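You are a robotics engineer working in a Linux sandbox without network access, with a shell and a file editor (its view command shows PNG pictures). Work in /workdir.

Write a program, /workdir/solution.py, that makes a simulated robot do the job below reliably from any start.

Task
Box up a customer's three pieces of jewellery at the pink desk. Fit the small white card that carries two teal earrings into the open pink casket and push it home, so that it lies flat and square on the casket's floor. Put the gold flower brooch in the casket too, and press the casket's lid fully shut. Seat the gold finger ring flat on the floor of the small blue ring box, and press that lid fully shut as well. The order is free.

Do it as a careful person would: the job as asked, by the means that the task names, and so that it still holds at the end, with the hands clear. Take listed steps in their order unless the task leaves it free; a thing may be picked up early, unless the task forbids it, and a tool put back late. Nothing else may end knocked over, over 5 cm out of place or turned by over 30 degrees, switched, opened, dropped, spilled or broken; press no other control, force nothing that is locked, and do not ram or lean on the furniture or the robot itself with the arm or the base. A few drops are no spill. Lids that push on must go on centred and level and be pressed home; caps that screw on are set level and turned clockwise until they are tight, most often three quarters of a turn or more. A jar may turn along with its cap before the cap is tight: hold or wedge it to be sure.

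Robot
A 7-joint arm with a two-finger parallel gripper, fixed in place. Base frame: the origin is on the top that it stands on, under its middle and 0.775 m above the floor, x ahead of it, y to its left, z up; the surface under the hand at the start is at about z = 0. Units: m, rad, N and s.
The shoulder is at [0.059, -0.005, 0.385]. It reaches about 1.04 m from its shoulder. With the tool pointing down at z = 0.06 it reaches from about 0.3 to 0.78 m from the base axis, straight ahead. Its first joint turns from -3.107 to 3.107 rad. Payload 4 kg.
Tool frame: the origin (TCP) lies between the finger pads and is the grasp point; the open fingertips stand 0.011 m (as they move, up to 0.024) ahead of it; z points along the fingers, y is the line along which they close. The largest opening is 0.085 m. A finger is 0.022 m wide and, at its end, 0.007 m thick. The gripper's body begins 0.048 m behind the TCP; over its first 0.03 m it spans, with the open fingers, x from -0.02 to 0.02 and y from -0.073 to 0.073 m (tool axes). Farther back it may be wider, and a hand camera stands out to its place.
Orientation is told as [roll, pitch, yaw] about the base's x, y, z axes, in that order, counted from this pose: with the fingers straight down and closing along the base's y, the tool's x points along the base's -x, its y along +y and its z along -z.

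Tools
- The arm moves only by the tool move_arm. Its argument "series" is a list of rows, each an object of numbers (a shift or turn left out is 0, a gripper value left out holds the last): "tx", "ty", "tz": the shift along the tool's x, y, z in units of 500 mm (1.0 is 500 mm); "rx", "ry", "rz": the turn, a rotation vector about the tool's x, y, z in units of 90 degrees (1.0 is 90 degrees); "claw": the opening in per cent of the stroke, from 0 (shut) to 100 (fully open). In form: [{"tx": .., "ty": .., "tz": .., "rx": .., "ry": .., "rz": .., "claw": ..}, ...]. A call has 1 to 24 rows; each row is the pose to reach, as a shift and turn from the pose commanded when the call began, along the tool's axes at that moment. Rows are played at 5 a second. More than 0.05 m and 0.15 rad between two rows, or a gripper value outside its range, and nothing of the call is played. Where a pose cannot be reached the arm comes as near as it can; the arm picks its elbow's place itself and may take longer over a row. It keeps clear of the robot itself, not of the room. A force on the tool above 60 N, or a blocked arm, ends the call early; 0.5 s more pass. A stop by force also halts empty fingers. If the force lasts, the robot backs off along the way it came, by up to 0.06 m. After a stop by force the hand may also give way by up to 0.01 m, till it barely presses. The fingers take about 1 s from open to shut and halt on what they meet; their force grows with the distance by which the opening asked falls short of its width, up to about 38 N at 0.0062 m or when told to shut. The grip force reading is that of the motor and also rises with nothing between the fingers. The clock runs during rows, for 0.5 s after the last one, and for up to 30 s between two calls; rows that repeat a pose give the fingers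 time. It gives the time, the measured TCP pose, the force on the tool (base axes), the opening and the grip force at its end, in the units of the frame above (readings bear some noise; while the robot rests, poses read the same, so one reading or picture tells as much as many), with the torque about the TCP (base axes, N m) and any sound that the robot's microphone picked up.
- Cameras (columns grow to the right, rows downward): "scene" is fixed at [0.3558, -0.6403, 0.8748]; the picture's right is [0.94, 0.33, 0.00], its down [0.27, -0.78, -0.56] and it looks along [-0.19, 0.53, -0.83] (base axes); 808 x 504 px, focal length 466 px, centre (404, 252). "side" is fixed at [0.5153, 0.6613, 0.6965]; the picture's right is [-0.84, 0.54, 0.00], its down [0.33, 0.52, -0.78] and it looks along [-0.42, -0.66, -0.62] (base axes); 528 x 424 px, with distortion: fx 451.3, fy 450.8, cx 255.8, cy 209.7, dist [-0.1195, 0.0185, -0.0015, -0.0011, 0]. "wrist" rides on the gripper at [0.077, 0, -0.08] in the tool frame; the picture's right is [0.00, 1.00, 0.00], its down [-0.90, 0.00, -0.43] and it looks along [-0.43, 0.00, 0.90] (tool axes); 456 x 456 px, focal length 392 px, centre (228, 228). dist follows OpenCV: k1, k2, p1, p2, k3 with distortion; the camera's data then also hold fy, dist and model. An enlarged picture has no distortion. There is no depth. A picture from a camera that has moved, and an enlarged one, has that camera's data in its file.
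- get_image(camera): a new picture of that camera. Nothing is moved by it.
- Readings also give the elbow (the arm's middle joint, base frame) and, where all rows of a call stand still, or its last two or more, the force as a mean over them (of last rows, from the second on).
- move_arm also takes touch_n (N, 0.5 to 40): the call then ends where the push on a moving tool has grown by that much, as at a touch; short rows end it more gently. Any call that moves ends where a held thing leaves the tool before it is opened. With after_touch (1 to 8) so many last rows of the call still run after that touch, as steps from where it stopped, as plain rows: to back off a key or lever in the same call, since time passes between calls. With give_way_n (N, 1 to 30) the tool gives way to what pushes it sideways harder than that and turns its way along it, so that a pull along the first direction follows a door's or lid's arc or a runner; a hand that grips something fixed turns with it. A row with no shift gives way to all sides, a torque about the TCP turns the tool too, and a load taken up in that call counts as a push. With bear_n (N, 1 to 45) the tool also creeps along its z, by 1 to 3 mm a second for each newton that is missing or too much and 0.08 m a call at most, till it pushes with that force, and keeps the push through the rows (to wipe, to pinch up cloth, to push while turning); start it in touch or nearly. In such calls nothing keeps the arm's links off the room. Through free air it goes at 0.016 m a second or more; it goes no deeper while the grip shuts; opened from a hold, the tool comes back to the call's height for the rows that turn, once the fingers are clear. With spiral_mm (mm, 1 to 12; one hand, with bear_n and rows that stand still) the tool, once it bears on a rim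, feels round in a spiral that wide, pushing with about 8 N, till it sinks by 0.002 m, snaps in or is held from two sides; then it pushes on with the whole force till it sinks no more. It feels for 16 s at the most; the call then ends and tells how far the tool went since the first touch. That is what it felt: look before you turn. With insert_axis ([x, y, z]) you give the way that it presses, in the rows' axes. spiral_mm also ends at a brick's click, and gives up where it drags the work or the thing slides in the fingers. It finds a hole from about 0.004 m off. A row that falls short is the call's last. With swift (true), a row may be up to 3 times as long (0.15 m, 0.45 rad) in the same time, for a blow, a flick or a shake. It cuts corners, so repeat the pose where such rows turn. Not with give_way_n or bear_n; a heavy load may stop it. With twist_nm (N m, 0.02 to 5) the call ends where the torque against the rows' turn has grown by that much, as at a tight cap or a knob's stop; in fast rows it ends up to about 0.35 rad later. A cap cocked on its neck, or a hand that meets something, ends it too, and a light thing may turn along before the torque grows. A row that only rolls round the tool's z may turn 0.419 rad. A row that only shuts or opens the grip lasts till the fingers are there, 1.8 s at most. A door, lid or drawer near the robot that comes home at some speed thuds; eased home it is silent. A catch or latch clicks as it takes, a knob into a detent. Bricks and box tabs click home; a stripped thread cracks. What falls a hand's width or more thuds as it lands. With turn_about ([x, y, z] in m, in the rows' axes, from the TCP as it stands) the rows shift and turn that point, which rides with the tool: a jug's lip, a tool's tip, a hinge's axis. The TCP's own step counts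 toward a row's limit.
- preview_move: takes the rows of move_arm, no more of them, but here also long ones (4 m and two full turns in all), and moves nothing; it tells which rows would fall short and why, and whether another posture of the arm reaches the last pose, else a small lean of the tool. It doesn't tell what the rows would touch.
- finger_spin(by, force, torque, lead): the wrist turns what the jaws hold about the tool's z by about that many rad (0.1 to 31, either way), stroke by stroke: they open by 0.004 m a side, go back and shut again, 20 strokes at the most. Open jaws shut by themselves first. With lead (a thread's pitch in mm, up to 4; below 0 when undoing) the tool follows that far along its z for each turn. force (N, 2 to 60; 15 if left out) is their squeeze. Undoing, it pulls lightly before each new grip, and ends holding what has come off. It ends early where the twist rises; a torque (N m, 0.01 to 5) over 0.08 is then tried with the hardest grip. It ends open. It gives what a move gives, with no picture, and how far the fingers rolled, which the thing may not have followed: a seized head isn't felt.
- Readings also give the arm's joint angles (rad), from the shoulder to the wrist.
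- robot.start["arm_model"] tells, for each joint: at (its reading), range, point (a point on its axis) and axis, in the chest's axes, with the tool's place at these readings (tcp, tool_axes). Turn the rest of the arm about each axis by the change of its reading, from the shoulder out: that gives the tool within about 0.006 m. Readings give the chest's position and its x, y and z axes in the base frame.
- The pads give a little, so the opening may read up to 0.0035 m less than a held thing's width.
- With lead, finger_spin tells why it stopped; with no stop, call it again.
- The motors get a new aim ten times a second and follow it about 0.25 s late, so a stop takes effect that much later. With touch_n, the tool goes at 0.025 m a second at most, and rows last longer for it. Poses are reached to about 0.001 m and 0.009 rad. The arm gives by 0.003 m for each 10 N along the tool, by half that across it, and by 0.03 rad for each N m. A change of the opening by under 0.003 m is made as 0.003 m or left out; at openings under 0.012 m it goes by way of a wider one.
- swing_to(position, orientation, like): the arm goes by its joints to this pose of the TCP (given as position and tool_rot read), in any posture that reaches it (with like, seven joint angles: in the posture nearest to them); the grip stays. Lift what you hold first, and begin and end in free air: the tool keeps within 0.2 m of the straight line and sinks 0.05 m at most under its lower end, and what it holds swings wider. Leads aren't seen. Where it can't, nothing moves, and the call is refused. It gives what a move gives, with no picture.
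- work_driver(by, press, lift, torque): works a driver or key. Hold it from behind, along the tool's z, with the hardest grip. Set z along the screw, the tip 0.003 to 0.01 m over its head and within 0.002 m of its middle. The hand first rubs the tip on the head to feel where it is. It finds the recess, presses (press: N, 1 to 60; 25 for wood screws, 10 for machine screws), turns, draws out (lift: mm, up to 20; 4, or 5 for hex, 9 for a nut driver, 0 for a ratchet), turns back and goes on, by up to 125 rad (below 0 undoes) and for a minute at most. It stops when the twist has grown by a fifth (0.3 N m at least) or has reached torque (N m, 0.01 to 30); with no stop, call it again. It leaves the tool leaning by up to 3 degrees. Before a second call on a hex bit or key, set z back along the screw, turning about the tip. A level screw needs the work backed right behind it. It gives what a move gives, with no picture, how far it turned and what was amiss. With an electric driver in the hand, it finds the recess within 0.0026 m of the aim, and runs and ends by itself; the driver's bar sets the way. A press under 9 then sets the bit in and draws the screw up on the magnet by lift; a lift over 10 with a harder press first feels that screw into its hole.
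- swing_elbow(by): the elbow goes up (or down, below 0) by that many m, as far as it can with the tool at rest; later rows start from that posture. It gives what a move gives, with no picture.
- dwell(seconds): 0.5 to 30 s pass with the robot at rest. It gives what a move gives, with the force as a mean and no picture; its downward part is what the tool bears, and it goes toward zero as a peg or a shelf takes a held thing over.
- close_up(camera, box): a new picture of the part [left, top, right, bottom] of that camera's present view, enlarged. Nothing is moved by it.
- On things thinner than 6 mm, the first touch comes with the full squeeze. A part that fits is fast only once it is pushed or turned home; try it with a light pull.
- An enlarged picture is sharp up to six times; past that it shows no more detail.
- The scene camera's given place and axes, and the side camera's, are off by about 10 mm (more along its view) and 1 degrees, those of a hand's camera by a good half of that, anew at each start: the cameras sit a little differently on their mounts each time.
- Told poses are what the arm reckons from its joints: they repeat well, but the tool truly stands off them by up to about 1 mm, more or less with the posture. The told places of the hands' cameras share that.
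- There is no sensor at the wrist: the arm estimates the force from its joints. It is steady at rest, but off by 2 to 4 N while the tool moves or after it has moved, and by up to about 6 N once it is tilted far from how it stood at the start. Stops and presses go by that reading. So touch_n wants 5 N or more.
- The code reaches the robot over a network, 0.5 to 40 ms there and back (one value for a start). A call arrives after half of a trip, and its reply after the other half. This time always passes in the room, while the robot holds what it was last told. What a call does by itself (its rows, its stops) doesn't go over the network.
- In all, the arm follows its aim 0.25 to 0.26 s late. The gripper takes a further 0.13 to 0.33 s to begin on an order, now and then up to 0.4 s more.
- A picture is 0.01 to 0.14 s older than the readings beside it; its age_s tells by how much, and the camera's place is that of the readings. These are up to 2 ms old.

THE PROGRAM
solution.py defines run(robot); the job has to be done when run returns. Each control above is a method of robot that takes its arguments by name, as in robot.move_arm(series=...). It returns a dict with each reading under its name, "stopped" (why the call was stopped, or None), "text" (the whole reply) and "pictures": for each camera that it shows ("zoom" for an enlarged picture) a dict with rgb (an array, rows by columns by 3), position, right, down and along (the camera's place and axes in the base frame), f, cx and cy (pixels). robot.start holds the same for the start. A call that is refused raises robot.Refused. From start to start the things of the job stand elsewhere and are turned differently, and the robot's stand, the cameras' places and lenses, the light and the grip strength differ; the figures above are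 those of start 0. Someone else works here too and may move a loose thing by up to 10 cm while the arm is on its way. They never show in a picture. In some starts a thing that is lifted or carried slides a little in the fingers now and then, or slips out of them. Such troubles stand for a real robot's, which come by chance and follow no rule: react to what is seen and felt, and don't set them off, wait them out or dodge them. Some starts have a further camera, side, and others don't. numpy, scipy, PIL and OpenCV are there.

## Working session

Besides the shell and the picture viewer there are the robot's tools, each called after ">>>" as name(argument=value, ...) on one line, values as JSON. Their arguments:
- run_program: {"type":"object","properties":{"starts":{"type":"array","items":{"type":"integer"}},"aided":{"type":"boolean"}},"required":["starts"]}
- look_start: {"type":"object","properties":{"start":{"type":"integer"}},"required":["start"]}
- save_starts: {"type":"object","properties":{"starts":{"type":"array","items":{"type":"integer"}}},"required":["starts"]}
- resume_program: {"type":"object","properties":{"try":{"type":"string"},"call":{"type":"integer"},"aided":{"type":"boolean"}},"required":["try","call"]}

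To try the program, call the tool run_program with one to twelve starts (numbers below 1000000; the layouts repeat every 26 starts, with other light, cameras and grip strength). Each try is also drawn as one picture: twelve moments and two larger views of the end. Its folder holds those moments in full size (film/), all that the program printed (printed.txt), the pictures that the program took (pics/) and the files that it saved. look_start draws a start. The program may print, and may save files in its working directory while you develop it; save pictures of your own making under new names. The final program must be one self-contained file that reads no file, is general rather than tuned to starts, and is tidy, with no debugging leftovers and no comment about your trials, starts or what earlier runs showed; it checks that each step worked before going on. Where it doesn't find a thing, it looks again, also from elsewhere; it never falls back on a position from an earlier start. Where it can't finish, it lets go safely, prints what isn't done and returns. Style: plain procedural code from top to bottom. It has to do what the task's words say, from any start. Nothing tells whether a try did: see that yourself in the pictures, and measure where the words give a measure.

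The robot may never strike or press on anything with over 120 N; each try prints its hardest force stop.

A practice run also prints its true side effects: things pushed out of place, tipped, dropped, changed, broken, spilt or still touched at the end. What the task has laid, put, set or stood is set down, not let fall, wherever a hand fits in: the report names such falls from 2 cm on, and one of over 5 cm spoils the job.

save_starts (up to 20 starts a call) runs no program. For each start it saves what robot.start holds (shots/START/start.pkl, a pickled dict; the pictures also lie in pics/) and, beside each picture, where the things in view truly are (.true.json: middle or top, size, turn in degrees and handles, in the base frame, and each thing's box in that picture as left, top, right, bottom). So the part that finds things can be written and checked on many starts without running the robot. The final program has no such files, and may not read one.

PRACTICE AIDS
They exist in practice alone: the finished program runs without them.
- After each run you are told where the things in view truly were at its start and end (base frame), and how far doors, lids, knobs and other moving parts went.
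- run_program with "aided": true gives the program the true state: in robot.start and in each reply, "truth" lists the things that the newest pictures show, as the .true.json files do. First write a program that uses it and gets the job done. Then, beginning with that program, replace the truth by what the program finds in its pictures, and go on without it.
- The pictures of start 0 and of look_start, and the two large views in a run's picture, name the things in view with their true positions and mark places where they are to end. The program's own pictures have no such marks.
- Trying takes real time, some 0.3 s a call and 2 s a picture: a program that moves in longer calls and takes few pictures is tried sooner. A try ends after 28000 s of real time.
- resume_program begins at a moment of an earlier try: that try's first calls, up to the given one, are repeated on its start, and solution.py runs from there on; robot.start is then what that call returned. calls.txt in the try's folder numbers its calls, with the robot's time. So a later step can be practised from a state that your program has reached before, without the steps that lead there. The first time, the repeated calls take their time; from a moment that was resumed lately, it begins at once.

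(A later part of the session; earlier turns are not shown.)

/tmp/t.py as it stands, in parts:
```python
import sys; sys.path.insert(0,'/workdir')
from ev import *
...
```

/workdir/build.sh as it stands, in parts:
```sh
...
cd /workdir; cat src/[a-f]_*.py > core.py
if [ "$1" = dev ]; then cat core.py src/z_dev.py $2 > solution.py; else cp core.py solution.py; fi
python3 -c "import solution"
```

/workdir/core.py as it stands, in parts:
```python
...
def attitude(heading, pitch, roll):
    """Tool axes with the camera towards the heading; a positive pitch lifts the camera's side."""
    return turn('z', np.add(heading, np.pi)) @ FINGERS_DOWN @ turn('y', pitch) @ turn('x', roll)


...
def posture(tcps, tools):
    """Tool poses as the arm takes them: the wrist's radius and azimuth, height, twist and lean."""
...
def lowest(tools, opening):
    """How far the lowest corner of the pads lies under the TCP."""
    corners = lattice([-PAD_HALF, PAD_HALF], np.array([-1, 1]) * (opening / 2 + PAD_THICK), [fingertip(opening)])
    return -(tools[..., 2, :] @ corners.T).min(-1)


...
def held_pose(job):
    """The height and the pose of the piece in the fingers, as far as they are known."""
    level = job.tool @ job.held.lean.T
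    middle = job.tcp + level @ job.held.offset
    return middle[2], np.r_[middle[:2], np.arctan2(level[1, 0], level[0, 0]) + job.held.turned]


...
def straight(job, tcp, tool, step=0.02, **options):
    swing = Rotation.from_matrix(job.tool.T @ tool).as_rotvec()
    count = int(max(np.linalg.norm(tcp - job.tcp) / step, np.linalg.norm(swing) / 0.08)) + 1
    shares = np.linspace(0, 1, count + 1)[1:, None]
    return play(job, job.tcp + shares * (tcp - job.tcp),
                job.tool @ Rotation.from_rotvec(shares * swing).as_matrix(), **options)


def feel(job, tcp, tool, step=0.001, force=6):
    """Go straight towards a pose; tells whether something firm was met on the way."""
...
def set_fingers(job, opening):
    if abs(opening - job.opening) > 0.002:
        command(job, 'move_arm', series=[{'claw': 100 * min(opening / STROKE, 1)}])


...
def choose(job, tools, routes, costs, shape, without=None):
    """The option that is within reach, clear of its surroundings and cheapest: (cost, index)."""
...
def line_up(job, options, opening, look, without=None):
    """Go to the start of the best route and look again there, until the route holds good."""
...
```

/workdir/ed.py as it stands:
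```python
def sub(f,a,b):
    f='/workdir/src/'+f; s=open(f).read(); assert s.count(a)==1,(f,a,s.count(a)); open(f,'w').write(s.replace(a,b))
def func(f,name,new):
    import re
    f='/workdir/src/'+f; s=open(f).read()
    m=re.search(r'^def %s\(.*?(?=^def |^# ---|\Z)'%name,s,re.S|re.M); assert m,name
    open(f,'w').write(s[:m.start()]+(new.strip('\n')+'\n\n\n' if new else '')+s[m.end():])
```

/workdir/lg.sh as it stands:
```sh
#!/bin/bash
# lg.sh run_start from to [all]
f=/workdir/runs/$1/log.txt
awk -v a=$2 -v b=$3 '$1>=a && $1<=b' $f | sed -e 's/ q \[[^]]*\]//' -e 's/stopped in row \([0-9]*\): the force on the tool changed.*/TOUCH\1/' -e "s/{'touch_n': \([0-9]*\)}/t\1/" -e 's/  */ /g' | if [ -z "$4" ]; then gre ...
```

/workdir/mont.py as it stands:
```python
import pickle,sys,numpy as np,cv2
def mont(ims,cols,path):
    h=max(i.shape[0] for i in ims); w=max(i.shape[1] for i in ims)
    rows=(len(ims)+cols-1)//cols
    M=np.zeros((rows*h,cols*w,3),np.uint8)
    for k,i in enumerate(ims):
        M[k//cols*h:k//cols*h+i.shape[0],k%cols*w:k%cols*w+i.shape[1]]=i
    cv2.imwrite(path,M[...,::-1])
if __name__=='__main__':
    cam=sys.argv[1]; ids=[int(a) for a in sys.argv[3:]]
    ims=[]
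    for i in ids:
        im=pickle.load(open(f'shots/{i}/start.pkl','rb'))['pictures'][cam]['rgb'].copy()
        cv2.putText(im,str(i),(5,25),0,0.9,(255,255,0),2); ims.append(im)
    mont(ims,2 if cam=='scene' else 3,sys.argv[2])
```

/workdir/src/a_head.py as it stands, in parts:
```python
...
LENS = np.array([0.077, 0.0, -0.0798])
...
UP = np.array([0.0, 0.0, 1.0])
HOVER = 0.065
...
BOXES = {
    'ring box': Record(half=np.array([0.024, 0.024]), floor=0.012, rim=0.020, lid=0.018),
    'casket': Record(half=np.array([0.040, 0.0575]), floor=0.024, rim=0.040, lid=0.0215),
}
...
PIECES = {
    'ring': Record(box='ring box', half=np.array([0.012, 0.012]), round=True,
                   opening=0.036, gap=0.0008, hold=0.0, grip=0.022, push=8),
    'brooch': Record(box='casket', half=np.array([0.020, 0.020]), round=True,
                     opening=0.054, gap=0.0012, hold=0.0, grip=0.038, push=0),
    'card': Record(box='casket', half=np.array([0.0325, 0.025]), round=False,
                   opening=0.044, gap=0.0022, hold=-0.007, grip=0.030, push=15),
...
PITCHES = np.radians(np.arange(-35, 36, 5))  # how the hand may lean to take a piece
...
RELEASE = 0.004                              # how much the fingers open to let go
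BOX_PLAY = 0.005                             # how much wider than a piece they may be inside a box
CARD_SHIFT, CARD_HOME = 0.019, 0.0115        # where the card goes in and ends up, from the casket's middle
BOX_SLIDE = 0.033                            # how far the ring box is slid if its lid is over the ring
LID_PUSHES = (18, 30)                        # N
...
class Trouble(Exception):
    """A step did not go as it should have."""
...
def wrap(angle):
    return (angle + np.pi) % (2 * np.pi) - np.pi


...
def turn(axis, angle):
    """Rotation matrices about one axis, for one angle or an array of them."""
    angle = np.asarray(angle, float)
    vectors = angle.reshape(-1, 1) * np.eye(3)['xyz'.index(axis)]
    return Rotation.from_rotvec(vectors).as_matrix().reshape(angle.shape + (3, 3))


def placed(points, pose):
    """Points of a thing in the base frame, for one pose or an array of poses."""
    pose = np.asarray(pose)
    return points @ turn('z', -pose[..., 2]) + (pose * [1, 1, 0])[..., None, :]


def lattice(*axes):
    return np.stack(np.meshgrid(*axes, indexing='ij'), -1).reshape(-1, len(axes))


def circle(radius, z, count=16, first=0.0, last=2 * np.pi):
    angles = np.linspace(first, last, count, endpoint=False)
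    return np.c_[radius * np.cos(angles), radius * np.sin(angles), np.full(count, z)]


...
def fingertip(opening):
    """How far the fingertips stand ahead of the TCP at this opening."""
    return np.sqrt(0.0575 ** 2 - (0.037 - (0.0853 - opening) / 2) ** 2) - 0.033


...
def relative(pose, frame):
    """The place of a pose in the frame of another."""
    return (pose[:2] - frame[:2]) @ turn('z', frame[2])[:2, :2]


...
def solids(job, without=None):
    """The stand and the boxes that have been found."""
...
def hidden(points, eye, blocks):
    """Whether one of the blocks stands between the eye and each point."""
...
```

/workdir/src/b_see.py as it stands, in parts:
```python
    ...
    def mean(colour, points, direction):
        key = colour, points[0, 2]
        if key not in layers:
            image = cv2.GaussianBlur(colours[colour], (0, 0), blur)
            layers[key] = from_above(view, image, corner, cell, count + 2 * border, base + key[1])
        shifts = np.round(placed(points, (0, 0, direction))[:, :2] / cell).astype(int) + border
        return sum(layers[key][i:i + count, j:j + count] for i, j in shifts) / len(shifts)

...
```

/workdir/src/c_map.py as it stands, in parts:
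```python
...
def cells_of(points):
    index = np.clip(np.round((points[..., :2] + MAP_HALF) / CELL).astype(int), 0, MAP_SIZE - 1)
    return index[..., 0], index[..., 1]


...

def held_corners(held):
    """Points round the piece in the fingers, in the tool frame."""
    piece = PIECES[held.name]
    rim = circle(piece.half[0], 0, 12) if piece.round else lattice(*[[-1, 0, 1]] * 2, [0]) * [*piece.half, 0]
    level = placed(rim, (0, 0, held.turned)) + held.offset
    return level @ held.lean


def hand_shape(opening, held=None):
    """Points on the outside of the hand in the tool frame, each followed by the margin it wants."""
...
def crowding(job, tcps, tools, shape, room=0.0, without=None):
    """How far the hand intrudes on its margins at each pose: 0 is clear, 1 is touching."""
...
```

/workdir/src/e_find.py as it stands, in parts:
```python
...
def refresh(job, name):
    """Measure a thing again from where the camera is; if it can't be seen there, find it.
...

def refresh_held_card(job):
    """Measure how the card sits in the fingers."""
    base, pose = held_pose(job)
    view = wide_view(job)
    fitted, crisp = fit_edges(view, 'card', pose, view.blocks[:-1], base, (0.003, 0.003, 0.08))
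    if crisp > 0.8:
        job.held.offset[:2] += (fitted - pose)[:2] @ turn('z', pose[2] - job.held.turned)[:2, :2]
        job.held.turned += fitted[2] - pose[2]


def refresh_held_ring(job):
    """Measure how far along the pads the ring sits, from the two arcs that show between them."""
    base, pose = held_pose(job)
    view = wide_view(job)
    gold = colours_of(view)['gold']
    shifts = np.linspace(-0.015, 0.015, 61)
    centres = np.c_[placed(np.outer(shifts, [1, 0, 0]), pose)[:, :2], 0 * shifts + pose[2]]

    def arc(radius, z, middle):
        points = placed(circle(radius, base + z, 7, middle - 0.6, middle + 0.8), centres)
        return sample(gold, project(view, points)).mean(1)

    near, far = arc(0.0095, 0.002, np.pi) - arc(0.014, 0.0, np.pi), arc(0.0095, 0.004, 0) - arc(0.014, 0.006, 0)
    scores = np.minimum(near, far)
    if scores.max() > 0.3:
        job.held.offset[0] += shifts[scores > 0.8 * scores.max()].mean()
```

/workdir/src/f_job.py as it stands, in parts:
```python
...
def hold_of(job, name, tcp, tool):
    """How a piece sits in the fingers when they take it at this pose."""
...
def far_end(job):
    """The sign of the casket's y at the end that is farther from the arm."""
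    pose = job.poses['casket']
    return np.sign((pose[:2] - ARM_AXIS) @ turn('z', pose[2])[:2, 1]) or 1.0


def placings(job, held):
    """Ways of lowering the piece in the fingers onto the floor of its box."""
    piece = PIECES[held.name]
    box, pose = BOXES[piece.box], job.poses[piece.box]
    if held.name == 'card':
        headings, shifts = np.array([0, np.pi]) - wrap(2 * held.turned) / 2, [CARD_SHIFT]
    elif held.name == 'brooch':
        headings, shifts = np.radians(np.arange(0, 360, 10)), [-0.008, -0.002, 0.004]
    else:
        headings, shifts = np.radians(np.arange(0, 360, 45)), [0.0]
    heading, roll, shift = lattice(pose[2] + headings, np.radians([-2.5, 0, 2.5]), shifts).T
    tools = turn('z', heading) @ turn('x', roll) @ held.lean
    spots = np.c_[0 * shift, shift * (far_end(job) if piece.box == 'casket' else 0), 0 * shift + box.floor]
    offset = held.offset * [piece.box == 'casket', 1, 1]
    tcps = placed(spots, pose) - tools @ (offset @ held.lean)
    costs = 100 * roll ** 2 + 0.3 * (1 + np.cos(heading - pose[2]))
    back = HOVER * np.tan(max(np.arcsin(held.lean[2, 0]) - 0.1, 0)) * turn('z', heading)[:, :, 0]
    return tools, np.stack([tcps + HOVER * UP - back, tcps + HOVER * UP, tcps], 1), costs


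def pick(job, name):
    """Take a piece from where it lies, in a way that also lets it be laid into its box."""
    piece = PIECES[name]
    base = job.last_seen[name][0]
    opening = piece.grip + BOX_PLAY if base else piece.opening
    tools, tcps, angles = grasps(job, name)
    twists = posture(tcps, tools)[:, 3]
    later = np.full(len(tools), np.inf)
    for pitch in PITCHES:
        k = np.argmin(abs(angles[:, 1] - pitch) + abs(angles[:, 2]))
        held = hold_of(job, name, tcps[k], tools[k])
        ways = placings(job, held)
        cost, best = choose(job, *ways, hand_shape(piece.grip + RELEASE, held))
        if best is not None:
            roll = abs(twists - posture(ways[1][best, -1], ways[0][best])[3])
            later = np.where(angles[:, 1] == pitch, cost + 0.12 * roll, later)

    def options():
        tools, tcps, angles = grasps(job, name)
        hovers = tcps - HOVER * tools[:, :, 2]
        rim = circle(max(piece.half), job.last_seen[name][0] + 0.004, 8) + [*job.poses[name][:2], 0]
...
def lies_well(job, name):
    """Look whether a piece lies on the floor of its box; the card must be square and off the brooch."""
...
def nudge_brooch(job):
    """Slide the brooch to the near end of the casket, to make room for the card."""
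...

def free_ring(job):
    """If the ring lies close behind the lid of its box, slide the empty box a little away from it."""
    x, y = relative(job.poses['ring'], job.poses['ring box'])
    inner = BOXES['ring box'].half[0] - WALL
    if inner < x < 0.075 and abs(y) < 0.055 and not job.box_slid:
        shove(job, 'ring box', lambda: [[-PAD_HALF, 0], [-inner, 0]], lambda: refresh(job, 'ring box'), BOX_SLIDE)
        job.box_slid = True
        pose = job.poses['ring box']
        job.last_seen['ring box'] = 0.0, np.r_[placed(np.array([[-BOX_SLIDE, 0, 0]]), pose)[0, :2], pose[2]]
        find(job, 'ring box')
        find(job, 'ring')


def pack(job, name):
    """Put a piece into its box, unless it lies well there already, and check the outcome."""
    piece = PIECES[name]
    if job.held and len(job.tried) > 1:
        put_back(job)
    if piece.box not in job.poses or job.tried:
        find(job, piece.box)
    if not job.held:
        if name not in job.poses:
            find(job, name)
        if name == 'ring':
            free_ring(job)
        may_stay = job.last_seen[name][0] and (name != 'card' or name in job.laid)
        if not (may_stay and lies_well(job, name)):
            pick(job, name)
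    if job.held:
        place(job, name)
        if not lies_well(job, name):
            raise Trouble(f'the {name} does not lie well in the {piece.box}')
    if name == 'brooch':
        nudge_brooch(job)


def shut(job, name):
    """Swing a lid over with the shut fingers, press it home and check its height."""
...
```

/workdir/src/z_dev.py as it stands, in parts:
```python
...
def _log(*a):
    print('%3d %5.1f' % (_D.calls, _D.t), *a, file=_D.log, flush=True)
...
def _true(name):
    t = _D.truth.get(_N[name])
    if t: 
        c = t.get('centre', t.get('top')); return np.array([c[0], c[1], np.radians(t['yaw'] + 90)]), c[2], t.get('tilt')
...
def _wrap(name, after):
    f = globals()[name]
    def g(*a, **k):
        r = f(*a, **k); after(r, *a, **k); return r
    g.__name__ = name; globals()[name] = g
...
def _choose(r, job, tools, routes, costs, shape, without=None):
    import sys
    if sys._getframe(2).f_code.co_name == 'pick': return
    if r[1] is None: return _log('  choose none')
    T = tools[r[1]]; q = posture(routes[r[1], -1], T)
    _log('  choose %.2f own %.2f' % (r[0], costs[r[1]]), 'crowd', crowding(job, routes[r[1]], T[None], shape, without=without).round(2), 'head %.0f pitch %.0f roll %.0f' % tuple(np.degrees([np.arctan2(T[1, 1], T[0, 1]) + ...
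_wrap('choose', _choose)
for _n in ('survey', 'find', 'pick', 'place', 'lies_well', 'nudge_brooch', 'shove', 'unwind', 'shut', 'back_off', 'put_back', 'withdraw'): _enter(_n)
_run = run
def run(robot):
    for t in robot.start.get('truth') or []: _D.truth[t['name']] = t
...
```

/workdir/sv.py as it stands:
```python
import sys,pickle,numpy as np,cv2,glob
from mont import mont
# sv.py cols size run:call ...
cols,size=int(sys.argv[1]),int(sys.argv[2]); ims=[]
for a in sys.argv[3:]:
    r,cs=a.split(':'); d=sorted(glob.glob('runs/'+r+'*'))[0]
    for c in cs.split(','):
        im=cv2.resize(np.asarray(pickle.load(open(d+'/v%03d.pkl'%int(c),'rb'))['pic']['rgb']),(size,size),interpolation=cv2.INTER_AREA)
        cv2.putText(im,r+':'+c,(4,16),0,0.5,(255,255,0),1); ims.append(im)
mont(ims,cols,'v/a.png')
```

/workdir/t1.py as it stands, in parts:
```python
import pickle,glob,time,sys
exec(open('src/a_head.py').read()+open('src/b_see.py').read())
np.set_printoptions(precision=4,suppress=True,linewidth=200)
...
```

```bash
cd /workdir; cat > /tmp/e.py <<'EOF'
import sys; sys.path.insert(0,'/workdir')
from ed import *
sub('e_find.py', """    near, far = arc(0.0095, 0.002, np.pi) - arc(0.014, 0.0, np.pi), arc(0.0095, 0.004, 0) - arc(0.014, 0.006, 0)
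""", """    near = arc(0.0102, 0.003, 0) - arc(0.0135, 0.0, 0)
    far = arc(0.0088, 0.005, np.pi) - arc(0.0135, 0.006, np.pi)
""")
sub('a_head.py', """    'ring': Record(box='ring box', half=np.array([0.012, 0.012]), round=True,""", """    'ring': Record(box='ring box', half=np.array([0.012, 0.012]), height=0.006, round=True,""")
sub('a_head.py', """half=np.array([0.020, 0.020]), round=True,""", """half=np.array([0.020, 0.020]), height=0.010, round=True,""")
sub('a_head.py', """half=np.array([0.0325, 0.025]), round=False,""", """half=np.array([0.0325, 0.025]), height=0.009, round=False,""")
sub('a_head.py', """BOX_SLIDE = 0.033 """, """RING_PLAY = 0.005                            # how far off its box's middle the ring can't lean on a wall
BOX_SLIDE = 0.033 """)
func('f_job.py','grasps','''
def fingers_on(job, name, angles, opening, height):
    """The tools and TCPs that bring the fingertips to a piece, at these angles and this height over its base."""
    base, pose = job.last_seen[name]
    tools = attitude(*angles.T)
    pinch = np.zeros((len(tools), 3))
    pinch[:, 0] = -0.007 * np.clip(angles[:, 1] / 0.3, -1, 1)
    pinch[:, 2] = fingertip(opening) - 0.003
    tcps = placed(np.array([[PIECES[name].hold, 0, 0]]), pose) - np.einsum('nij,nj->ni', tools, pinch)
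    tcps[:, 2] = base + height + lowest(tools, opening)
    return tools, tcps


def approaches(job, name, tools, tcps, angles):
    """Routes along the tool to a piece; upright ones that begin with the piece in view cost least."""
    base, pose = job.last_seen[name]
    hovers = tcps - HOVER * tools[:, :, 2]
    rim = circle(max(PIECES[name].half), base + 0.004, 8) + [*pose[:2], 0]
    unseen = hidden(rim, (hovers + tools @ LENS)[:, None], solids(job)).mean(1)
    return np.stack([hovers, tcps], 1), 3 * angles[:, 1] ** 2 + 150 * angles[:, 2] ** 2 + 3 * unseen


def grasps(job, name):
    """Ways of taking a piece: the tools, the TCPs as the fingers close, and the angles."""
    piece = PIECES[name]
    headings = np.radians(np.arange(0, 360, 10)) if piece.round else job.last_seen[name][1][2] + np.array([0, np.pi])
    angles = lattice(headings, PITCHES, [0] if piece.round else np.radians([-5, -2.5, 0, 2.5, 5]))
    return *fingers_on(job, name, angles, piece.grip, piece.gap), angles
''')
func('f_job.py','placings','''
def placings(job, held):
    """Ways of lowering the piece in the fingers onto the floor of its box."""
    piece = PIECES[held.name]
    box, pose = BOXES[piece.box], job.poses[piece.box]
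    # A shift is along the casket, away from the arm; a lapse is the share of the piece's offset left uncorrected.
    if held.name == 'card':
        headings, shifts, lapses = np.array([0, np.pi]) - wrap(2 * held.turned) / 2, [CARD_SHIFT], [0]
    elif held.name == 'brooch':
        headings, shifts, lapses = np.radians(np.arange(0, 360, 10)), [-0.008, -0.002, 0.004], [0]
    else:
        headings, shifts, lapses = np.radians(np.arange(0, 360, 45)), [0.0], [0, 0.33, 0.67, 1]
    heading, roll, shift, lapse = lattice(pose[2] + headings, np.radians([-2.5, 0, 2.5]), shifts, lapses).T
    tools = turn('z', heading) @ turn('x', roll) @ held.lean
    spots = np.c_[0 * shift, shift * (far_end(job) if piece.box == 'casket' else 0), 0 * shift + box.floor]
    offsets = held.offset * (1 - np.outer(lapse, [1, 0, 0]))
    tcps = placed(spots, pose) - np.einsum('nij,nj->ni', tools, offsets @ held.lean)
    costs = 100 * roll ** 2 + 0.3 * (1 + np.cos(heading - pose[2])) + 0.3 * (lapse * held.offset[0] / RING_PLAY) ** 2
    back = HOVER * np.tan(max(np.arcsin(held.lean[2, 0]) - 0.1, 0)) * turn('z', heading)[:, :, 0]
    return tools, np.stack([tcps + HOVER * UP - back, tcps + HOVER * UP, tcps], 1), costs


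def drag(job, name, shift):
    """Press the shut fingers on a piece and draw it this far over what it lies on."""
    piece = PIECES[name]
    angles = lattice(np.radians(np.arange(0, 360, 15)), PITCHES, np.radians([-5, 0, 5]))

    def options():
        tools, tcps = fingers_on(job, name, angles, 0.0, piece.height)
        routes, costs = approaches(job, name, tools, tcps, angles * [1, 1, 0.3])
        return tools, np.concatenate([routes, routes[:, ::-1] + shift], 1), costs

    (_, tcp, _, hover), tool = line_up(job, options, 0.0, lambda: refresh(job, name))
    if not feel(job, tcp - 0.008 * tool[:, 2], tool, 0.004, 7):
        straight(job, tcp - piece.height * UP, tool, 0.001, touch_n=6)
    straight(job, job.tcp - 0.001 * UP, tool)
    straight(job, job.tcp + shift, tool, 0.003, touch_n=15)
    straight(job, job.tcp + 0.005 * UP, tool)
    straight(job, hover, tool, 0.01)
    base, pose = job.last_seen[name]
    job.last_seen[name] = base, pose + shift
    refresh(job, name)


def way_out(job, name, tools, routes, costs, shape):
    """A short and free way over the desk to where a piece can be taken best."""
    pose = job.last_seen[name][1]
    rim = np.c_[placed(rim_of(name), pose * [0, 0, 1]) + 0.002 * UP, np.full(len(rim_of(name)), 0.003)]
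    ways = []
    for shift in np.vstack([circle(length, 0, 12) for length in (0.02, 0.035, 0.055)]):
        path = np.r_[pose[:2], 0] + np.outer([0.33, 0.67, 1], shift)
        cost = 20 * np.linalg.norm(shift) + 6 * crowding(job, path, np.eye(3)[None], rim).mean()
        cost += 10 * np.mean(~job.desk[cells_of(circle(0.05, 0) + path[-1])])
        ways.append((cost + choose(job, tools[::4], routes[::4] + shift, costs[::4], shape)[0], shift))
    return min(ways, key=lambda way: way[0])[1]
''')
sub('c_map.py', '''    piece = PIECES[held.name]
    rim = circle(piece.half[0], 0, 12) if piece.round else lattice(*[[-1, 0, 1]] * 2, [0]) * [*piece.half, 0]
    level = placed(rim, (0, 0, held.turned)) + held.offset
''', '''    level = placed(rim_of(held.name), (0, 0, held.turned)) + held.offset
''')
sub('c_map.py', '''def held_corners(held):''', '''def rim_of(name):
    """Points round a piece, in its own frame."""
    piece = PIECES[name]
    return circle(piece.half[0], 0, 12) if piece.round else lattice(*[[-1, 0, 1]] * 2, [0]) * [*piece.half, 0]


def held_corners(held):''')
func('f_job.py','pick','''
def placing_costs(job, name):
    """For each way of taking a piece, the cost of laying it into its box afterwards."""
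    tools, tcps, angles = grasps(job, name)
    twists = posture(tcps, tools)[:, 3]
    costs = np.full(len(tools), np.inf)
    for pitch in PITCHES:
        k = np.argmin(abs(angles[:, 1] - pitch) + abs(angles[:, 2]))
        held = hold_of(job, name, tcps[k], tools[k])
        ways = placings(job, held)
        cost, best = choose(job, *ways, hand_shape(PIECES[name].grip + RELEASE, held))
        if best is not None:
            roll = abs(twists - posture(ways[1][best, -1], ways[0][best])[3])
            costs = np.where(angles[:, 1] == pitch, cost + 0.12 * roll, costs)
    return costs


def make_room(job, name):
    """Draw a piece out into the open if the fingers don't fit round it, or have failed to take it there."""
    shape = hand_shape(PIECES[name].opening)
    for first in (True, False):
        tools, tcps, angles = grasps(job, name)
        routes, costs = approaches(job, name, tools, tcps, angles)
        costs += placing_costs(job, name)
        best = choose(job, tools, routes, costs, shape)[1]
        fits = best is not None and crowding(job, routes[best], tools[best], shape).max() < 0.5
        if fits and not (first and len(job.tried) in (3, 5)):
            return
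        drag(job, name, way_out(job, name, tools, routes, costs, shape))


def pick(job, name):
    """Take a piece from where it lies, in a way that also lets it be laid into its box."""
    piece = PIECES[name]
    opening = piece.grip + BOX_PLAY if job.last_seen[name][0] else piece.opening
    later = placing_costs(job, name)

    def options():
        tools, tcps, angles = grasps(job, name)
        routes, costs = approaches(job, name, tools, tcps, angles)
        return tools, routes, costs + later

    (hover, tcp), tool = line_up(job, options, opening, lambda: refresh(job, name))
    reach = lowest(tool, piece.grip) - lowest(tool, job.opening) + piece.gap - 0.001 * (name == 'card')
    contact = tcp - reach * UP
    if not feel(job, contact - 0.008 * tool[:, 2], tool, 0.005, 8):
        straight(job, contact - 0.004 * UP, tool, 0.001, touch_n=6)
    raised = job.tcp[2] - contact[2]
    if raised > (0.014 if job.tried else 0.003):
        raise Trouble(f'the fingers met something over the {name}')
    # A piece that has been missed before may be propped up on something.
    propped = raised if raised > 0.003 else 0.0
    tcp[2] = contact[2] + max(np.clip(raised, -0.0015, 0.001), propped or -1) + reach
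    straight(job, tcp, tool)
    set_fingers(job, 0.0)
    if abs(job.opening - piece.grip) > 0.14 * piece.grip:
        width = job.opening
        set_fingers(job, opening)
        del job.poses[name]
        raise Trouble(f'the fingers closed to {1000 * width:.0f} mm, which is not the {name}')
    job.held = hold_of(job, name, job.tcp - propped * UP, tool)
    job.taken_at = job.tcp, job.tool
    del job.poses[name]
    job.veiled.discard(name)
    job.laid.discard(name)
    for view in job.views:
        view.peaks[name] = []
    if straight(job, hover, tool, 0.01):
        raise Trouble(f'the {name} could not be lifted')
''')
sub('f_job.py', "    tcp[2] = contact[2] + max(np.clip(raised, -0.0015, 0.001), propped or -1) + reach\n", "    tcp[2] = contact[2] + (propped or np.clip(raised, -0.0015, 0.001)) + reach\n")
sub('f_job.py', """            refresh_held_card(job)
""", """            refresh_held_card(job)
        elif name == 'ring':
            refresh_held_ring(job)
""")
sub('f_job.py', """        if not (may_stay and lies_well(job, name)):
            pick(job, name)
""", """        if not (may_stay and lies_well(job, name)):
            if not job.last_seen[name][0]:
                make_room(job, name)
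            pick(job, name)
""")
sub('f_job.py', """    if name == 'brooch':
        nudge_brooch(job)
""", """    if name == 'brooch':
        nudge_brooch(job)
    elif name == 'ring':
        centre_ring(job)
""")
sub('f_job.py', """def free_ring(job):""", '''def centre_ring(job):
    """Draw the ring to the middle of its box, where it has no wall to lean on."""
    for _ in range(3):
        ring, box = job.last_seen['ring'][1], job.poses['ring box']
        if abs(relative(ring, box)).max() < RING_PLAY:
            return
        drag(job, 'ring', np.r_[box[:2] - ring[:2], 0])
        if not lies_well(job, 'ring'):
            raise Trouble('the ring is not in the ring box')
    pick(job, 'ring')
    raise Trouble('the ring would not slide to the middle of its box')


def free_ring(job):''')
sub('z_dev.py', "'nudge_brooch', 'shove',", "'nudge_brooch', 'shove', 'drag', 'make_room',")
sub('z_dev.py', "    if sys._getframe(2).f_code.co_name == 'pick': return\n", "    if sys._getframe(2).f_code.co_name in ('placing_costs', 'way_out', 'make_room'): return\n")
sub('z_dev.py', "_run = run\n", """def _held(r, job):
    b, p = held_pose(job); t = _true('ring')
    _log('  held ring offset', job.held.offset, 'true rel', t and (relative(t[0], p) * 1000).round(1), t and round(t[1] - b, 4))
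_wrap('refresh_held_ring', _held)
_wrap('way_out', lambda r, *a: _log('  way_out', r))
_wrap('drag', lambda r, job, name, shift: _log('  dragged', shift, 'now', job.last_seen[name][1], 'true', _true(name), 'box', _true(PIECES[name].box)))
_run = run
""")
EOF
python3 /tmp/e.py; ./build.sh dev; python3 /tmp/t.py | tail -3
cat > h1.py <<'EOF'

# harness: force a drag of every piece, and misplace the ring
_make_room = make_room
_H = Record(done=set(), ring=0)
def make_room(job, name):
    if name not in _H.done:
        _H.done.add(name); t = job.tried; job.tried = [np.eye(3)] * 3
        try: _make_room(job, name)
        finally: job.tried = t
    else: _make_room(job, name)
_placings = placings
def placings(job, held):
    tools, routes, costs = _placings(job, held)
    if held.name == 'ring' and job.held is held and not _H.ring:
        k = int(round(job.robot.start['position'][0] * 1e4)) % 3
        routes = routes + (tools[:, :, 0] * [1, 1, 0])[:, None] * (0.0075, -0.0075, 0.009)[k]
    return tools, routes, costs
_let_go = let_go
def let_go(job):
    _let_go(job); _H.ring = 1
EOF
./build.sh dev h1.py
```

```text
010_start2/v088 [ 0.005  0.    -0.029] cam side [0.074 0.001] true (array([-0.   ,  0.001]), np.float64(0.001631554924100942)) -> -0.0004999999999999996
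010_start5/v067 [ 0.001 -0.    -0.027] cam side [0.061 0.004] true (array([ 0.002, -0.   ]), np.float64(0.003209369626501035)) -> 0.0020000000000000018
013_start8/v087 [-0.001  0.    -0.028] cam side [0.072 0.001] true (array([-0.002,  0.   ]), np.float64(0.0028929842521304844)) -> -0.00375
```

>>> run_program(starts=[115,239,110], aided=true)

```text
start 115: the program ran to its end; ended at 427 s after 288 calls; force stops 0; side effects: none; picture: runs/030_start115/film.png
truly, at the start (base frame, m): drop earring card middle [0.281, -0.347, 0.005], turned 52.0 degrees; pink trinket casket top [0.283, -0.099, 0.024], turned -45.0 degrees; flower brooch middle [0.271, 0.291, 0.005], turned -82.0 degrees; pink trinket casket lid middle [0.327, -0.055, 0.078], turned to 100.0 degrees (shut 0.0, open 100.0); finger ring middle [0.187, -0.218, 0.003], turned -121.0 degrees; blue ring box top [0.403, -0.191, 0.012], turned -135.0 degrees; blue ring box lid middle [0.431, -0.219, 0.043], turned to 100.0 degrees (shut 0.0, open 100.0); church picture tile middle [0.431, -0.384, 0.14], turned -133.0 degrees; cash register one key middle [0.47, -0.463, 0.129], slid to -0.0 (shut 0.0, open 0.003); cash register four key middle [0.5, -0.433, 0.142], slid to -0.0 (shut 0.0, open 0.003); cash register seven key middle [0.529, -0.403, 0.155], slid to -0.0 (shut 0.0, open 0.003); cash register two key middle [0.499, -0.492, 0.129], slid to -0.0 (shut 0.0, open 0.003); cash register five key middle [0.529, -0.462, 0.142], slid to -0.0 (shut 0.0, open 0.003); owl picture tile middle [0.509, -0.306, 0.14], turned -138.0 degrees; cash register eight key middle [0.559, -0.433, 0.155], slid to -0.0 (shut 0.0, open 0.003); cash register three key middle [0.529, -0.521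, 0.129], slid to -0.0 (shut 0.0, open 0.003)
truly, at the end (base frame, m): drop earring card middle [0.29, -0.109, 0.029], turned 135.0 degrees; pink trinket casket top [0.283, -0.099, 0.024], turned -45.0 degrees; flower brooch middle [0.257, -0.074, 0.029], turned -157.0 degrees; pink trinket casket lid middle [0.283, -0.099, 0.057], turned to -0.0 degrees (shut 0.0, open 100.0); finger ring middle [0.402, -0.192, 0.015], turned 45.0 degrees; blue ring box top [0.398, -0.185, 0.012], turned -135.0 degrees; blue ring box lid middle [0.398, -0.185, 0.033], turned to -0.0 degrees (shut 0.0, open 100.0); trinket casket middle [0.283, -0.099, 0.02], turned -45.0 degrees; card terminal ok key middle [0.389, -0.031, 0.02], slid to -0.0 (shut 0.0, open 0.003); ring box middle [0.398, -0.185, 0.01], turned -135.0 degrees; card terminal middle [0.442, -0.046, 0.021], turned -127.0 degrees; marker cap middle [0.497, 0.114, 0.164], turned -135.0 degrees; owl picture tile middle [0.509, -0.306, 0.14], turned -138.0 degrees; size marker middle [0.411, 0.05, 0.009], turned -85.0 degrees; hand gel cap middle [0.569, -0.111, 0.097], turned -135.0 degrees; size marker middle [0.455, 0.026, 0.009], turned -115.0 degrees
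truly, parts that move: pink trinket casket lid turns from 0 (shut) to 100 (open) degrees: 100 at the start, -0 to 100 on the way, -0 at the end; blue ring box lid turns from 0 (shut) to 100 (open) degrees: 100 at the start, -0 to 100 on the way, -0 at the end; cash register one key slides from 0 (shut) to 3 (open) mm: -0 at the start, -0 to -0 on the way, -0 at the end; cash register four key slides from 0 (shut) to 3 (open) mm: -0 at the start, -0 to -0 on the way, -0 at the end; cash register seven key slides from 0 (shut) to 3 (open) mm: -0 at the start, -0 to -0 on the way, -0 at the end; cash register two key slides from 0 (shut) to 3 (open) mm: -0 at the start, -0 to -0 on the way, -0 at the end; cash register five key slides from 0 (shut) to 3 (open) mm: -0 at the start, -0 to -0 on the way, -0 at the end; cash register eight key slides from 0 (shut) to 3 (open) mm: -0 at the start, -0 to -0 on the way, -0 at the end
[115] pack: the ring did not reach the floor of the ring box
[288] All three pieces are packed and both lids are shut.

start 239: the program ran to its end; ended at 442 s after 304 calls; force stops 0; side effects: none; picture: runs/030_start239/film.png
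truly, at the start (base frame, m): drop earring card middle [0.226, -0.248, 0.005], turned -135.0 degrees; pink trinket casket top [0.283, -0.099, 0.024], turned -45.0 degrees; flower brooch middle [0.238, 0.109, 0.005], turned 36.0 degrees; pink trinket casket lid middle [0.327, -0.055, 0.078], turned to 100.0 degrees (shut 0.0, open 100.0); finger ring middle [0.446, -0.231, 0.003], turned -58.0 degrees; blue ring box top [0.403, -0.191, 0.012], turned -135.0 degrees; blue ring box lid middle [0.431, -0.219, 0.043], turned to 100.0 degrees (shut 0.0, open 100.0); church picture tile middle [0.431, -0.384, 0.14], turned -133.0 degrees; owl picture tile middle [0.509, -0.306, 0.14], turned -138.0 degrees; lace box lid middle [0.492, -0.306, 0.082], turned -133.0 degrees; cash register seven key middle [0.53, -0.403, 0.155], slid to -0.0 (shut 0.0, open 0.003); cash register four key middle [0.5, -0.433, 0.142], slid to -0.0 (shut 0.0, open 0.003); cash register one key middle [0.47, -0.463, 0.129], slid to -0.0 (shut 0.0, open 0.003); rose picture tile middle [0.586, -0.229, 0.14], turned -127.0 degrees; ring box middle [0.403, -0.191, 0.01], turned -135.0 degrees; cash register eight key middle [0.559, -0.433, 0.155], slid to -0.0 (shut 0.0, open 0.003)
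truly, at the end (base frame, m): drop earring card middle [0.288, -0.104, 0.029], turned 135.0 degrees; pink trinket casket top [0.28, -0.096, 0.024], turned -46.0 degrees; flower brooch middle [0.256, -0.071, 0.029], turned -99.0 degrees; pink trinket casket lid middle [0.28, -0.096, 0.057], turned to -0.0 degrees (shut 0.0, open 100.0); finger ring middle [0.371, -0.165, 0.015], turned 132.0 degrees; blue ring box top [0.372, -0.16, 0.012], turned -139.0 degrees; blue ring box lid middle [0.372, -0.16, 0.033], turned to -0.0 degrees (shut 0.0, open 100.0); trinket casket middle [0.28, -0.096, 0.02], turned -46.0 degrees; card terminal ok key middle [0.389, -0.031, 0.02], slid to -0.0 (shut 0.0, open 0.003); ring box middle [0.372, -0.16, 0.01], turned -139.0 degrees; card terminal middle [0.442, -0.046, 0.021], turned -127.0 degrees; marker cap middle [0.497, 0.114, 0.164], turned -135.0 degrees; size marker middle [0.411, 0.05, 0.009], turned -85.0 degrees; owl picture tile middle [0.509, -0.306, 0.14], turned -138.0 degrees; hand gel cap middle [0.569, -0.11, 0.097], turned -135.0 degrees; size marker middle [0.455, 0.026, 0.009], turned -115.0 degrees
truly, parts that move: pink trinket casket lid turns from 0 (shut) to 100 (open) degrees: 100 at the start, -0 to 100 on the way, -0 at the end; blue ring box lid turns from 0 (shut) to 100 (open) degrees: 100 at the start, -0 to 100 on the way, -0 at the end; cash register seven key slides from 0 (shut) to 3 (open) mm: -0 at the start, -0 to -0 on the way, -0 at the end; cash register four key slides from 0 (shut) to 3 (open) mm: -0 at the start, -0 to -0 on the way, -0 at the end; cash register one key slides from 0 (shut) to 3 (open) mm: -0 at the start, -0 to -0 on the way, -0 at the end; cash register eight key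 slides from 0 (shut) to 3 (open) mm: -0 at the start, -0 to -0 on the way, -0 at the end; cash register five key slides from 0 (shut) to 3 (open) mm: -0 at the start, -0 to -0 on the way, -0 at the end; card terminal ok key slides from 0 (shut) to 3 (open) mm: -0 at the start, -0 to -0 on the way, -0 at the end
[304] All three pieces are packed and both lids are shut.

start 110: the program ran to its end; ended at 1426 s after 1345 calls; force stops 0; side effects: none; picture: runs/030_start110/film.png
truly, at the start (base frame, m): drop earring card middle [0.021, -0.197, 0.005], turned 95.0 degrees; pink trinket casket top [0.13, -0.27, 0.024], turned -90.0 degrees; flower brooch middle [0.186, -0.157, 0.005], turned 92.0 degrees; pink trinket casket lid middle [0.193, -0.27, 0.078], turned to 100.0 degrees (shut 0.0, open 100.0); finger ring middle [0.03, -0.253, 0.003], turned 24.0 degrees; blue ring box top [0.15, -0.42, 0.012], turned 180.0 degrees; blue ring box lid middle [0.15, -0.46, 0.043], turned to 100.0 degrees (shut 0.0, open 100.0); church picture tile middle [0.033, -0.576, 0.14], turned -178.0 degrees; owl picture tile middle [0.143, -0.576, 0.14], turned 177.0 degrees; cash register four key middle [0.047, -0.66, 0.142], slid to -0.0 (shut 0.0, open 0.003); cash register seven key middle [0.089, -0.66, 0.155], slid to -0.0 (shut 0.0, open 0.003); cash register one key middle [0.005, -0.66, 0.129], slid to -0.0 (shut 0.0, open 0.003); cash register five key middle [0.047, -0.701, 0.142], slid to -0.0 (shut 0.0, open 0.003); cash register eight key middle [0.089, -0.701, 0.155], slid to -0.0 (shut 0.0, open 0.003); lace box lid middle [0.132, -0.564, 0.082], turned -178.0 degrees; cash register two key middle [0.005, -0.701, 0.129], slid to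 -0.0 (shut 0.0, open 0.003)
truly, at the end (base frame, m): drop earring card middle [0.13, -0.283, 0.029], turned 90.0 degrees; pink trinket casket top [0.13, -0.27, 0.024], turned -90.0 degrees; flower brooch middle [0.134, -0.234, 0.029], turned -23.0 degrees; pink trinket casket lid middle [0.13, -0.27, 0.057], turned to -0.0 degrees (shut 0.0, open 100.0); finger ring middle [0.161, -0.408, 0.023], turned 0.0 degrees; blue ring box top [0.151, -0.39, 0.012], turned -180.0 degrees; blue ring box lid middle [0.151, -0.429, 0.043], turned to 100.0 degrees (shut 0.0, open 100.0); trinket casket middle [0.13, -0.27, 0.02], turned -90.0 degrees; card terminal ok key middle [0.253, -0.297, 0.02], slid to -0.0 (shut 0.0, open 0.003); ring box middle [0.151, -0.39, 0.01], turned -180.0 degrees; card terminal middle [0.28, -0.345, 0.021], turned -172.0 degrees; marker cap middle [0.432, -0.271, 0.164], turned 180.0 degrees; owl picture tile middle [0.143, -0.576, 0.14], turned 177.0 degrees; size marker middle [0.326, -0.256, 0.009], turned -130.0 degrees; hand gel cap middle [0.324, -0.48, 0.097], turned 180.0 degrees; church picture tile middle [0.033, -0.576, 0.14], turned -178.0 degrees
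truly, parts that move: pink trinket casket lid turns from 0 (shut) to 100 (open) degrees: 100 at the start, -0 to 100 on the way, -0 at the end; blue ring box lid turns from 0 (shut) to 100 (open) degrees: 100 at the start, 100 to 100 on the way, 100 at the end; cash register four key slides from 0 (shut) to 3 (open) mm: -0 at the start, -0 to -0 on the way, -0 at the end; cash register seven key slides from 0 (shut) to 3 (open) mm: -0 at the start, -0 to -0 on the way, -0 at the end; cash register one key slides from 0 (shut) to 3 (open) mm: -0 at the start, -0 to -0 on the way, -0 at the end; cash register five key slides from 0 (shut) to 3 (open) mm: -0 at the start, -0 to -0 on the way, -0 at the end; cash register eight key slides from 0 (shut) to 3 (open) mm: -0 at the start, -0 to -0 on the way, -0 at the end; cash register two key slides from 0 (shut) to 3 (open) mm: -0 at the start, -0 to -0 on the way, -0 at the end
[90] pack: the ring slipped out of the fingers
[253] pack: the ring was not found
[471] pack: the ring was not found
[591] pack: the ring was not found
[714] pack: the ring was not found
[838] pack: the ring was not found
[1075] pack: the ring was not found
[1190] pack: the ring was not found
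[1218] pack: the brooch slipped out of the fingers
[1298] pack: the fingers met something over the card
[1345] Not done: the ring is not packed; the ring box is not shut.
```

```bash
cd /workdir; for s in 115 239 110; do echo == $s; grep -h "dragged\|way_out\|held ring\|PRINT\|real " runs/030_start$s/log.txt | sed -e 's/array//g; s/np.float64//g; s/  */ /g' | cut -c1-230 | head -14; done; ./lg.sh 030_start110 76 100 a | cut -c1-150
```

```text
== 115
 54 81.2 way_out [0.01 0.0173 0. ]
 83 116.5 dragged [0.01 0.0173 0. ] now [ 0.0917 -0.2167 0. ] true (([ 0.094 , -0.217 , -0.4712]), 0.003, 0) box (([ 0.403 , -0.191 , -0.7854]), 0.012, None)
100 150.9 held ring offset [-0.0001 -0. -0.0265] true rel [ 1.4 -0.6] 0.0038
108 156.5 held ring offset [ 0.0004 -0. -0.0265] true rel [ 1.1 -0.6] 0.0033
115 166.1 PRINT pack: the ring did not reach the floor of the ring box
129 194.2 held ring offset [ 0.0011 -0. -0.0265] true rel [0.1 0.2] 0.0029
139 204.9 held ring offset [ 0.0004 -0. -0.0265] true rel [ 1.3 -0.3] 0.0034
166 241.9 dragged [-0.0044 0.0058 0. ] now [ 0.3999 -0.1926 0. ] true (([ 0.402 , -0.192 , 2.3562]), 0.015, 0) box (([ 0.398 , -0.185 , -0.7854]), 0.012, None)
179 263.9 way_out [-0.0173 0.01 0. ]
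192 287.7 dragged [-0.0173 0.01 0. ] now [0.2549 0.2988 0. ] true (([0.256 , 0.299 , 0.1396]), 0.005, 0) box (([ 0.283 , -0.099 , 0.7854]), 0.024, None)
231 342.9 way_out [-0.02 0. 0. ]
244 363.4 dragged [-0.02 0. 0. ] now [ 0.2655 -0.3475 2.4803] true (([ 0.267 , -0.347 , 2.4784]), 0.005, 0) box (([ 0.283 , -0.099 , 0.7854]), 0.024, None)
288 427.1 PRINT All three pieces are packed and both lids are shut.
288 427.1 real 490s MB 145 cast [ 0.0708 -0.2871 0.1274]
== 239
 76 103.9 way_out [-0.055 0. 0. ]
106 149.5 dragged [-0.055 0. 0. ] now [ 0.4172 -0.2283 0. ] true (([ 0.417 , -0.229 , 0.5934]), 0.003, 0) box (([ 0.374 , -0.162 , -0.8727]), 0.012, None)
138 209.2 held ring offset [ 0.0018 -0. -0.0247] true rel [-0.1 0.4] 0.0027
147 218.8 held ring offset [ 0.0008 -0. -0.0247] true rel [ 0.1 -0. ] 0.0031
176 257.0 dragged [-0.0049 0.0083 0. ] now [ 0.3682 -0.1671 0. ] true (([ 0.371 , -0.165 , 3.8746]), 0.015, 0) box (([ 0.372 , -0.16 , -0.8552]), 0.012, None)
194 282.5 way_out [0.01 0.0173 0. ]
207 304.4 dragged [0.01 0.0173 0. ] now [0.2461 0.1229 0. ] true (([0.245 , 0.123 , 2.1991]), 0.005, 0) box (([ 0.283 , -0.099 , 0.7854]), 0.024, None)
245 355.8 way_out [0.0173 0.01 0. ]
260 376.8 dragged [0.0173 0.01 0. ] now [ 0.2357 -0.2418 5.5026] true (([ 0.237 , -0.241 , -0.7854]), 0.005, 0) box (([ 0.281 , -0.097 , 0.7854]), 0.024, None)
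304 442.4 PRINT All three pieces are packed and both lids are shut.
304 442.4 real 485s MB 149 cast [-0.0622 -0.074 0.0824]
== 110
 49 60.2 way_out [-0.0173 -0.01 0. ]
 62 80.6 dragged [-0.0173 -0.01 0. ] now [ 0.0205 -0.2583 0. ] true (([ 0.021 , -0.257 , 1.9897]), 0.003, 0) box (([ 0.15 , -0.42 , 4.7124]), 0.012, None)
 77 102.6 held ring offset [-0.0008 -0. -0.0266] true rel [1.1 0.2] 0.0027
 85 108.0 held ring offset [-0.0001 -0. -0.0266] true rel [ 0.6 -0.5] 0.0011
 90 113.8 PRINT pack: the ring slipped out of the fingers
253 262.9 PRINT pack: the ring was not found
471 485.1 PRINT pack: the ring was not found
591 595.0 PRINT pack: the ring was not found
714 717.6 PRINT pack: the ring was not found
838 848.6 PRINT pack: the ring was not found
1075 1087.2 PRINT pack: the ring was not found
1190 1199.1 PRINT pack: the ring was not found
1190 1199.1 way_out [0.02 0. 0. ]
1203 1219.6 dragged [0.02 0. 0. ] now [ 0.2 -0.1574 0. ] true (([ 0.2 , -0.157, 3.159]), 0.005, 0) box (([ 0.13, -0.27, 0. ]), 0.024, None)
 76 102.6 move 13 [ 0.1538 -0.4201 0.1039] w 0.0208 F [-0.1 -0.7 -1. ] 
 77 102.6 held ring offset [-0.0008 -0. -0.0266] true rel [1.1 0.2] 0.0027
 78 102.6 edges ring box crisp 0.00 moved [0. 0. 0.] err [ 0.1 -1.5 0.1] z0.012
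 79 102.6 >> find ring box
 79 102.6 choose 0.02 own -0.00 crowd [0.] head 15 pitch 9 roll -0 r 0.451 az -92 tw 107
 80 104.7 move 7 [ 0.0882 -0.4387 0.2693] w 0.0208 F [ 1. -2.2 0.2] 
 82 104.7 scan ring box score 1.23 [ 0.1501 -0.4205 4.7124] err [ 0.1 -0.5 0. ] z0.012
 82 104.7 edges ring box crisp 0.98 moved [ 0.4 -0.4 0.1] err [ 0.5 -0.9 0.1] z0.012
 82 104.7 edges ring box crisp 0.98 moved [0.4 0.4 0. ] err [ 0.5 -1.1 0.1] z0.012
 82 104.7 choose 9.84 own 0.29 crowd [0. 0. 1.57] head 45 pitch 10 roll 2 r 0.469 az -82 tw 127
 83 104.7 preview every row is in reach
 84 108.0 move 12 [ 0.153 -0.4189 0.1025] w 0.0208 F [ 0.1 -0.8 0.3] 
 85 108.0 held ring offset [-0.0001 -0. -0.0266] true rel [ 0.6 -0.5] 0.0011
 86 108.0 edges ring box crisp 0.00 moved [0. 0. 0.] err [ 0.5 -1.1 0.1] z0.012
 87 108.8 move 1 [ 0.154 -0.4204 0.1043] w 0.0208 F [-0.8 -0.7 -0.7] 
 88 109.5 move 1 [ 0.1561 -0.4169 0.1035] w 0.0208 F [-1.3 -0.6 0.5] 
 89 112.7 move 15 t7 [ 0.1567 -0.4168 0.0471] w 0.0 F [-0.1 -1.1 0.2] stopped in row 15: the held thing left the tool; the commanded pose is 
 90 113.8 dwel 0 {'seconds': 0.6} [ 0.1567 -0.4163 0.047 ] w 0.0 F [ 0.5 -1.5 0.1] 
 90 113.8 PRINT pack: the ring slipped out of the fingers
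 90 113.8 >> back_off
 91 115.3 move 5 t15 [ 0.1564 -0.417 0.0667] w 0.0 F [0.4 0. 0. ] 
 92 117.8 move 5 t15 [ 0.1521 -0.4245 0.1167] w 0.0 F [ 0.1 0. -1.9] 
 92 117.8 >> find ring
 92 117.8 choose 0.02 own 0.00 crowd [0.] head 15 pitch 15 roll -0 r 0.451 az -94 tw 109
 93 119.0 move 3 [ 0.1416 -0.4417 0.2201] w 0.0 F [-0.4 -2.1 0.3] 
 94 120.5 move 5 [ 0.1036 -0.4294 0.2325] w 0.0 F [ 0.2 -1.8 1.4] 
 96 120.5 scan ring score 0.16 [ 0.1639 -0.4094 0. ] err [ 3.9 28.6 -92. ] z0.023
 96 120.5 scan ring score 0.16 [ 0.1631 -0.4098 0. ] err [ 3.1 28.2 -92. ] z0.023
 96 120.5 choose 0.01 own 0.00 crowd [0.] head -15 pitch 15 roll -0 r 0.510 az -112 tw 97
 97 122.2 move 4 [ 0.0765 -0.4364 0.3401] w 0.0 F [-0.5 -2.5 -1.5] 
 98 123.7 move 5 [-0.0844 -0.4858 0.3391] w 0.0 F [ 0.7 -1.6 -0.4] 
 99 125.0 move 4 [-0.057 -0.4926 0.233 ] w 0.0 F [ 0.1 -2.7 1.9] 
```

```bash
cd /workdir; python3 sv.py 4 320 030_start110:95,96,78 030_start115:$(grep "scan ring" runs/030_start115/log.txt | awk '$1>140{print $1}' | head -1); ./lg.sh 030_start115 146 179 | cut -c1-150; grep "ring box" runs/030_start110/log.txt | tail -4 | cut -c1-150; grep -c . runs/030_start110/log.txt; grep "scan ring" runs/030_start110/log.txt | awk '$1>90' | sort -k6 -r | head -5
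```

```text
149 219.6 >> lies_well ring
150 219.6 scan ring score 1.37 [ 0.4059 -0.198 0. ] err [ -1.1 -1. -135. ] z0.015
151 219.6 edges ring box crisp 0.97 moved [ 0.6 -1.6 -0. ] err [-1.5 -1.2 0.2] z0.012
151 219.6 >> drag ring
151 219.6 choose 1.19 own 0.93 crowd [0. 0.03 0. 0. ] head 258 pitch 30 roll 4 r 0.358 az 0 tw -104
152 219.6 preview every row is in reach
158 229.4 scan ring score 1.49 [ 0.4059 -0.1972 0. ] err [ -1.1 -0.2 -135. ] z0.015
166 241.9 scan ring score 1.45 [ 0.3999 -0.1926 0. ] err [ -2.1 -0.6 -135. ] z0.015
166 241.9 dragged [-0.0044 0.0058 0. ] now [ 0.3999 -0.1926 0. ] true (array([ 0.402 , -0.192 , 2.3562]), 0.015, 0) box (array([ 0.398 , -0.185 , -0.7
166 241.9 >> lies_well ring
167 241.9 scan ring score 1.47 [ 0.4003 -0.1926 0. ] err [ -1.7 -0.6 -135. ] z0.015
168 241.9 edges ring box crisp 0.59 moved [-0.4 1.6 -0.3] err [ 3.1 -5.7 -0.1] z0.012
168 241.9 >> shut ring box
168 241.9 choose 6.05 own 3.77 crowd [0.38 0.38 0. 0. 0. 0. 0. 0. 0. 0. 0.07] head 229 pitch 16 roll 14 r 0.344 az -11 tw -122
169 241.9 preview every row is in reach
173 247.6 edges ring box crisp 0.85 moved [-2.3 2.1 0.5] err [ 0.8 -3.6 0.4] z0.012
179 263.9 >> make_room brooch
179 263.9 way_out [-0.0173 0.01 0. ]
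179 263.9 >> drag brooch
179 263.9 choose 0.01 own 0.00 crowd [0. 0. 0. 0.] head -60 pitch 0 roll -0 r 0.355 az 57 tw -117
1078 1089.6   scan ring box score 1.26 [ 0.1511 -0.3908  4.7124] err [ 0.1 -0.8  0. ] z0.012
1078 1089.6   edges ring box crisp 0.98 moved [ 0.  -0.2  0.2] err [ 0.1 -1.   0.2] z0.012
1078 1089.6   edges ring box crisp 0.98 moved [ 1.  -0.3  0.1] err [ 0.  -1.1  0.3] z0.012
1345 1426.4 PRINT Not done: the ring is not packed; the ring box is not shut.
1477
718 723.2   scan ring box score 1.27 [ 0.151  -0.3911  4.7124] err [-0.  -1.1  0. ] z0.012
843 854.2   scan ring box score 1.27 [ 0.1501 -0.3909  4.7124] err [-0.9 -0.9  0. ] z0.012
1078 1089.6   scan ring box score 1.26 [ 0.1511 -0.3908  4.7124] err [ 0.1 -0.8  0. ] z0.012
256 264.0   scan ring box score 1.26 [ 0.1501 -0.391   4.7124] err [-0.9 -1.   0. ] z0.012
474 486.6   scan ring box score 1.26 [ 0.1498 -0.3919  4.7124] err [-1.2 -1.9  0. ] z0.012
```

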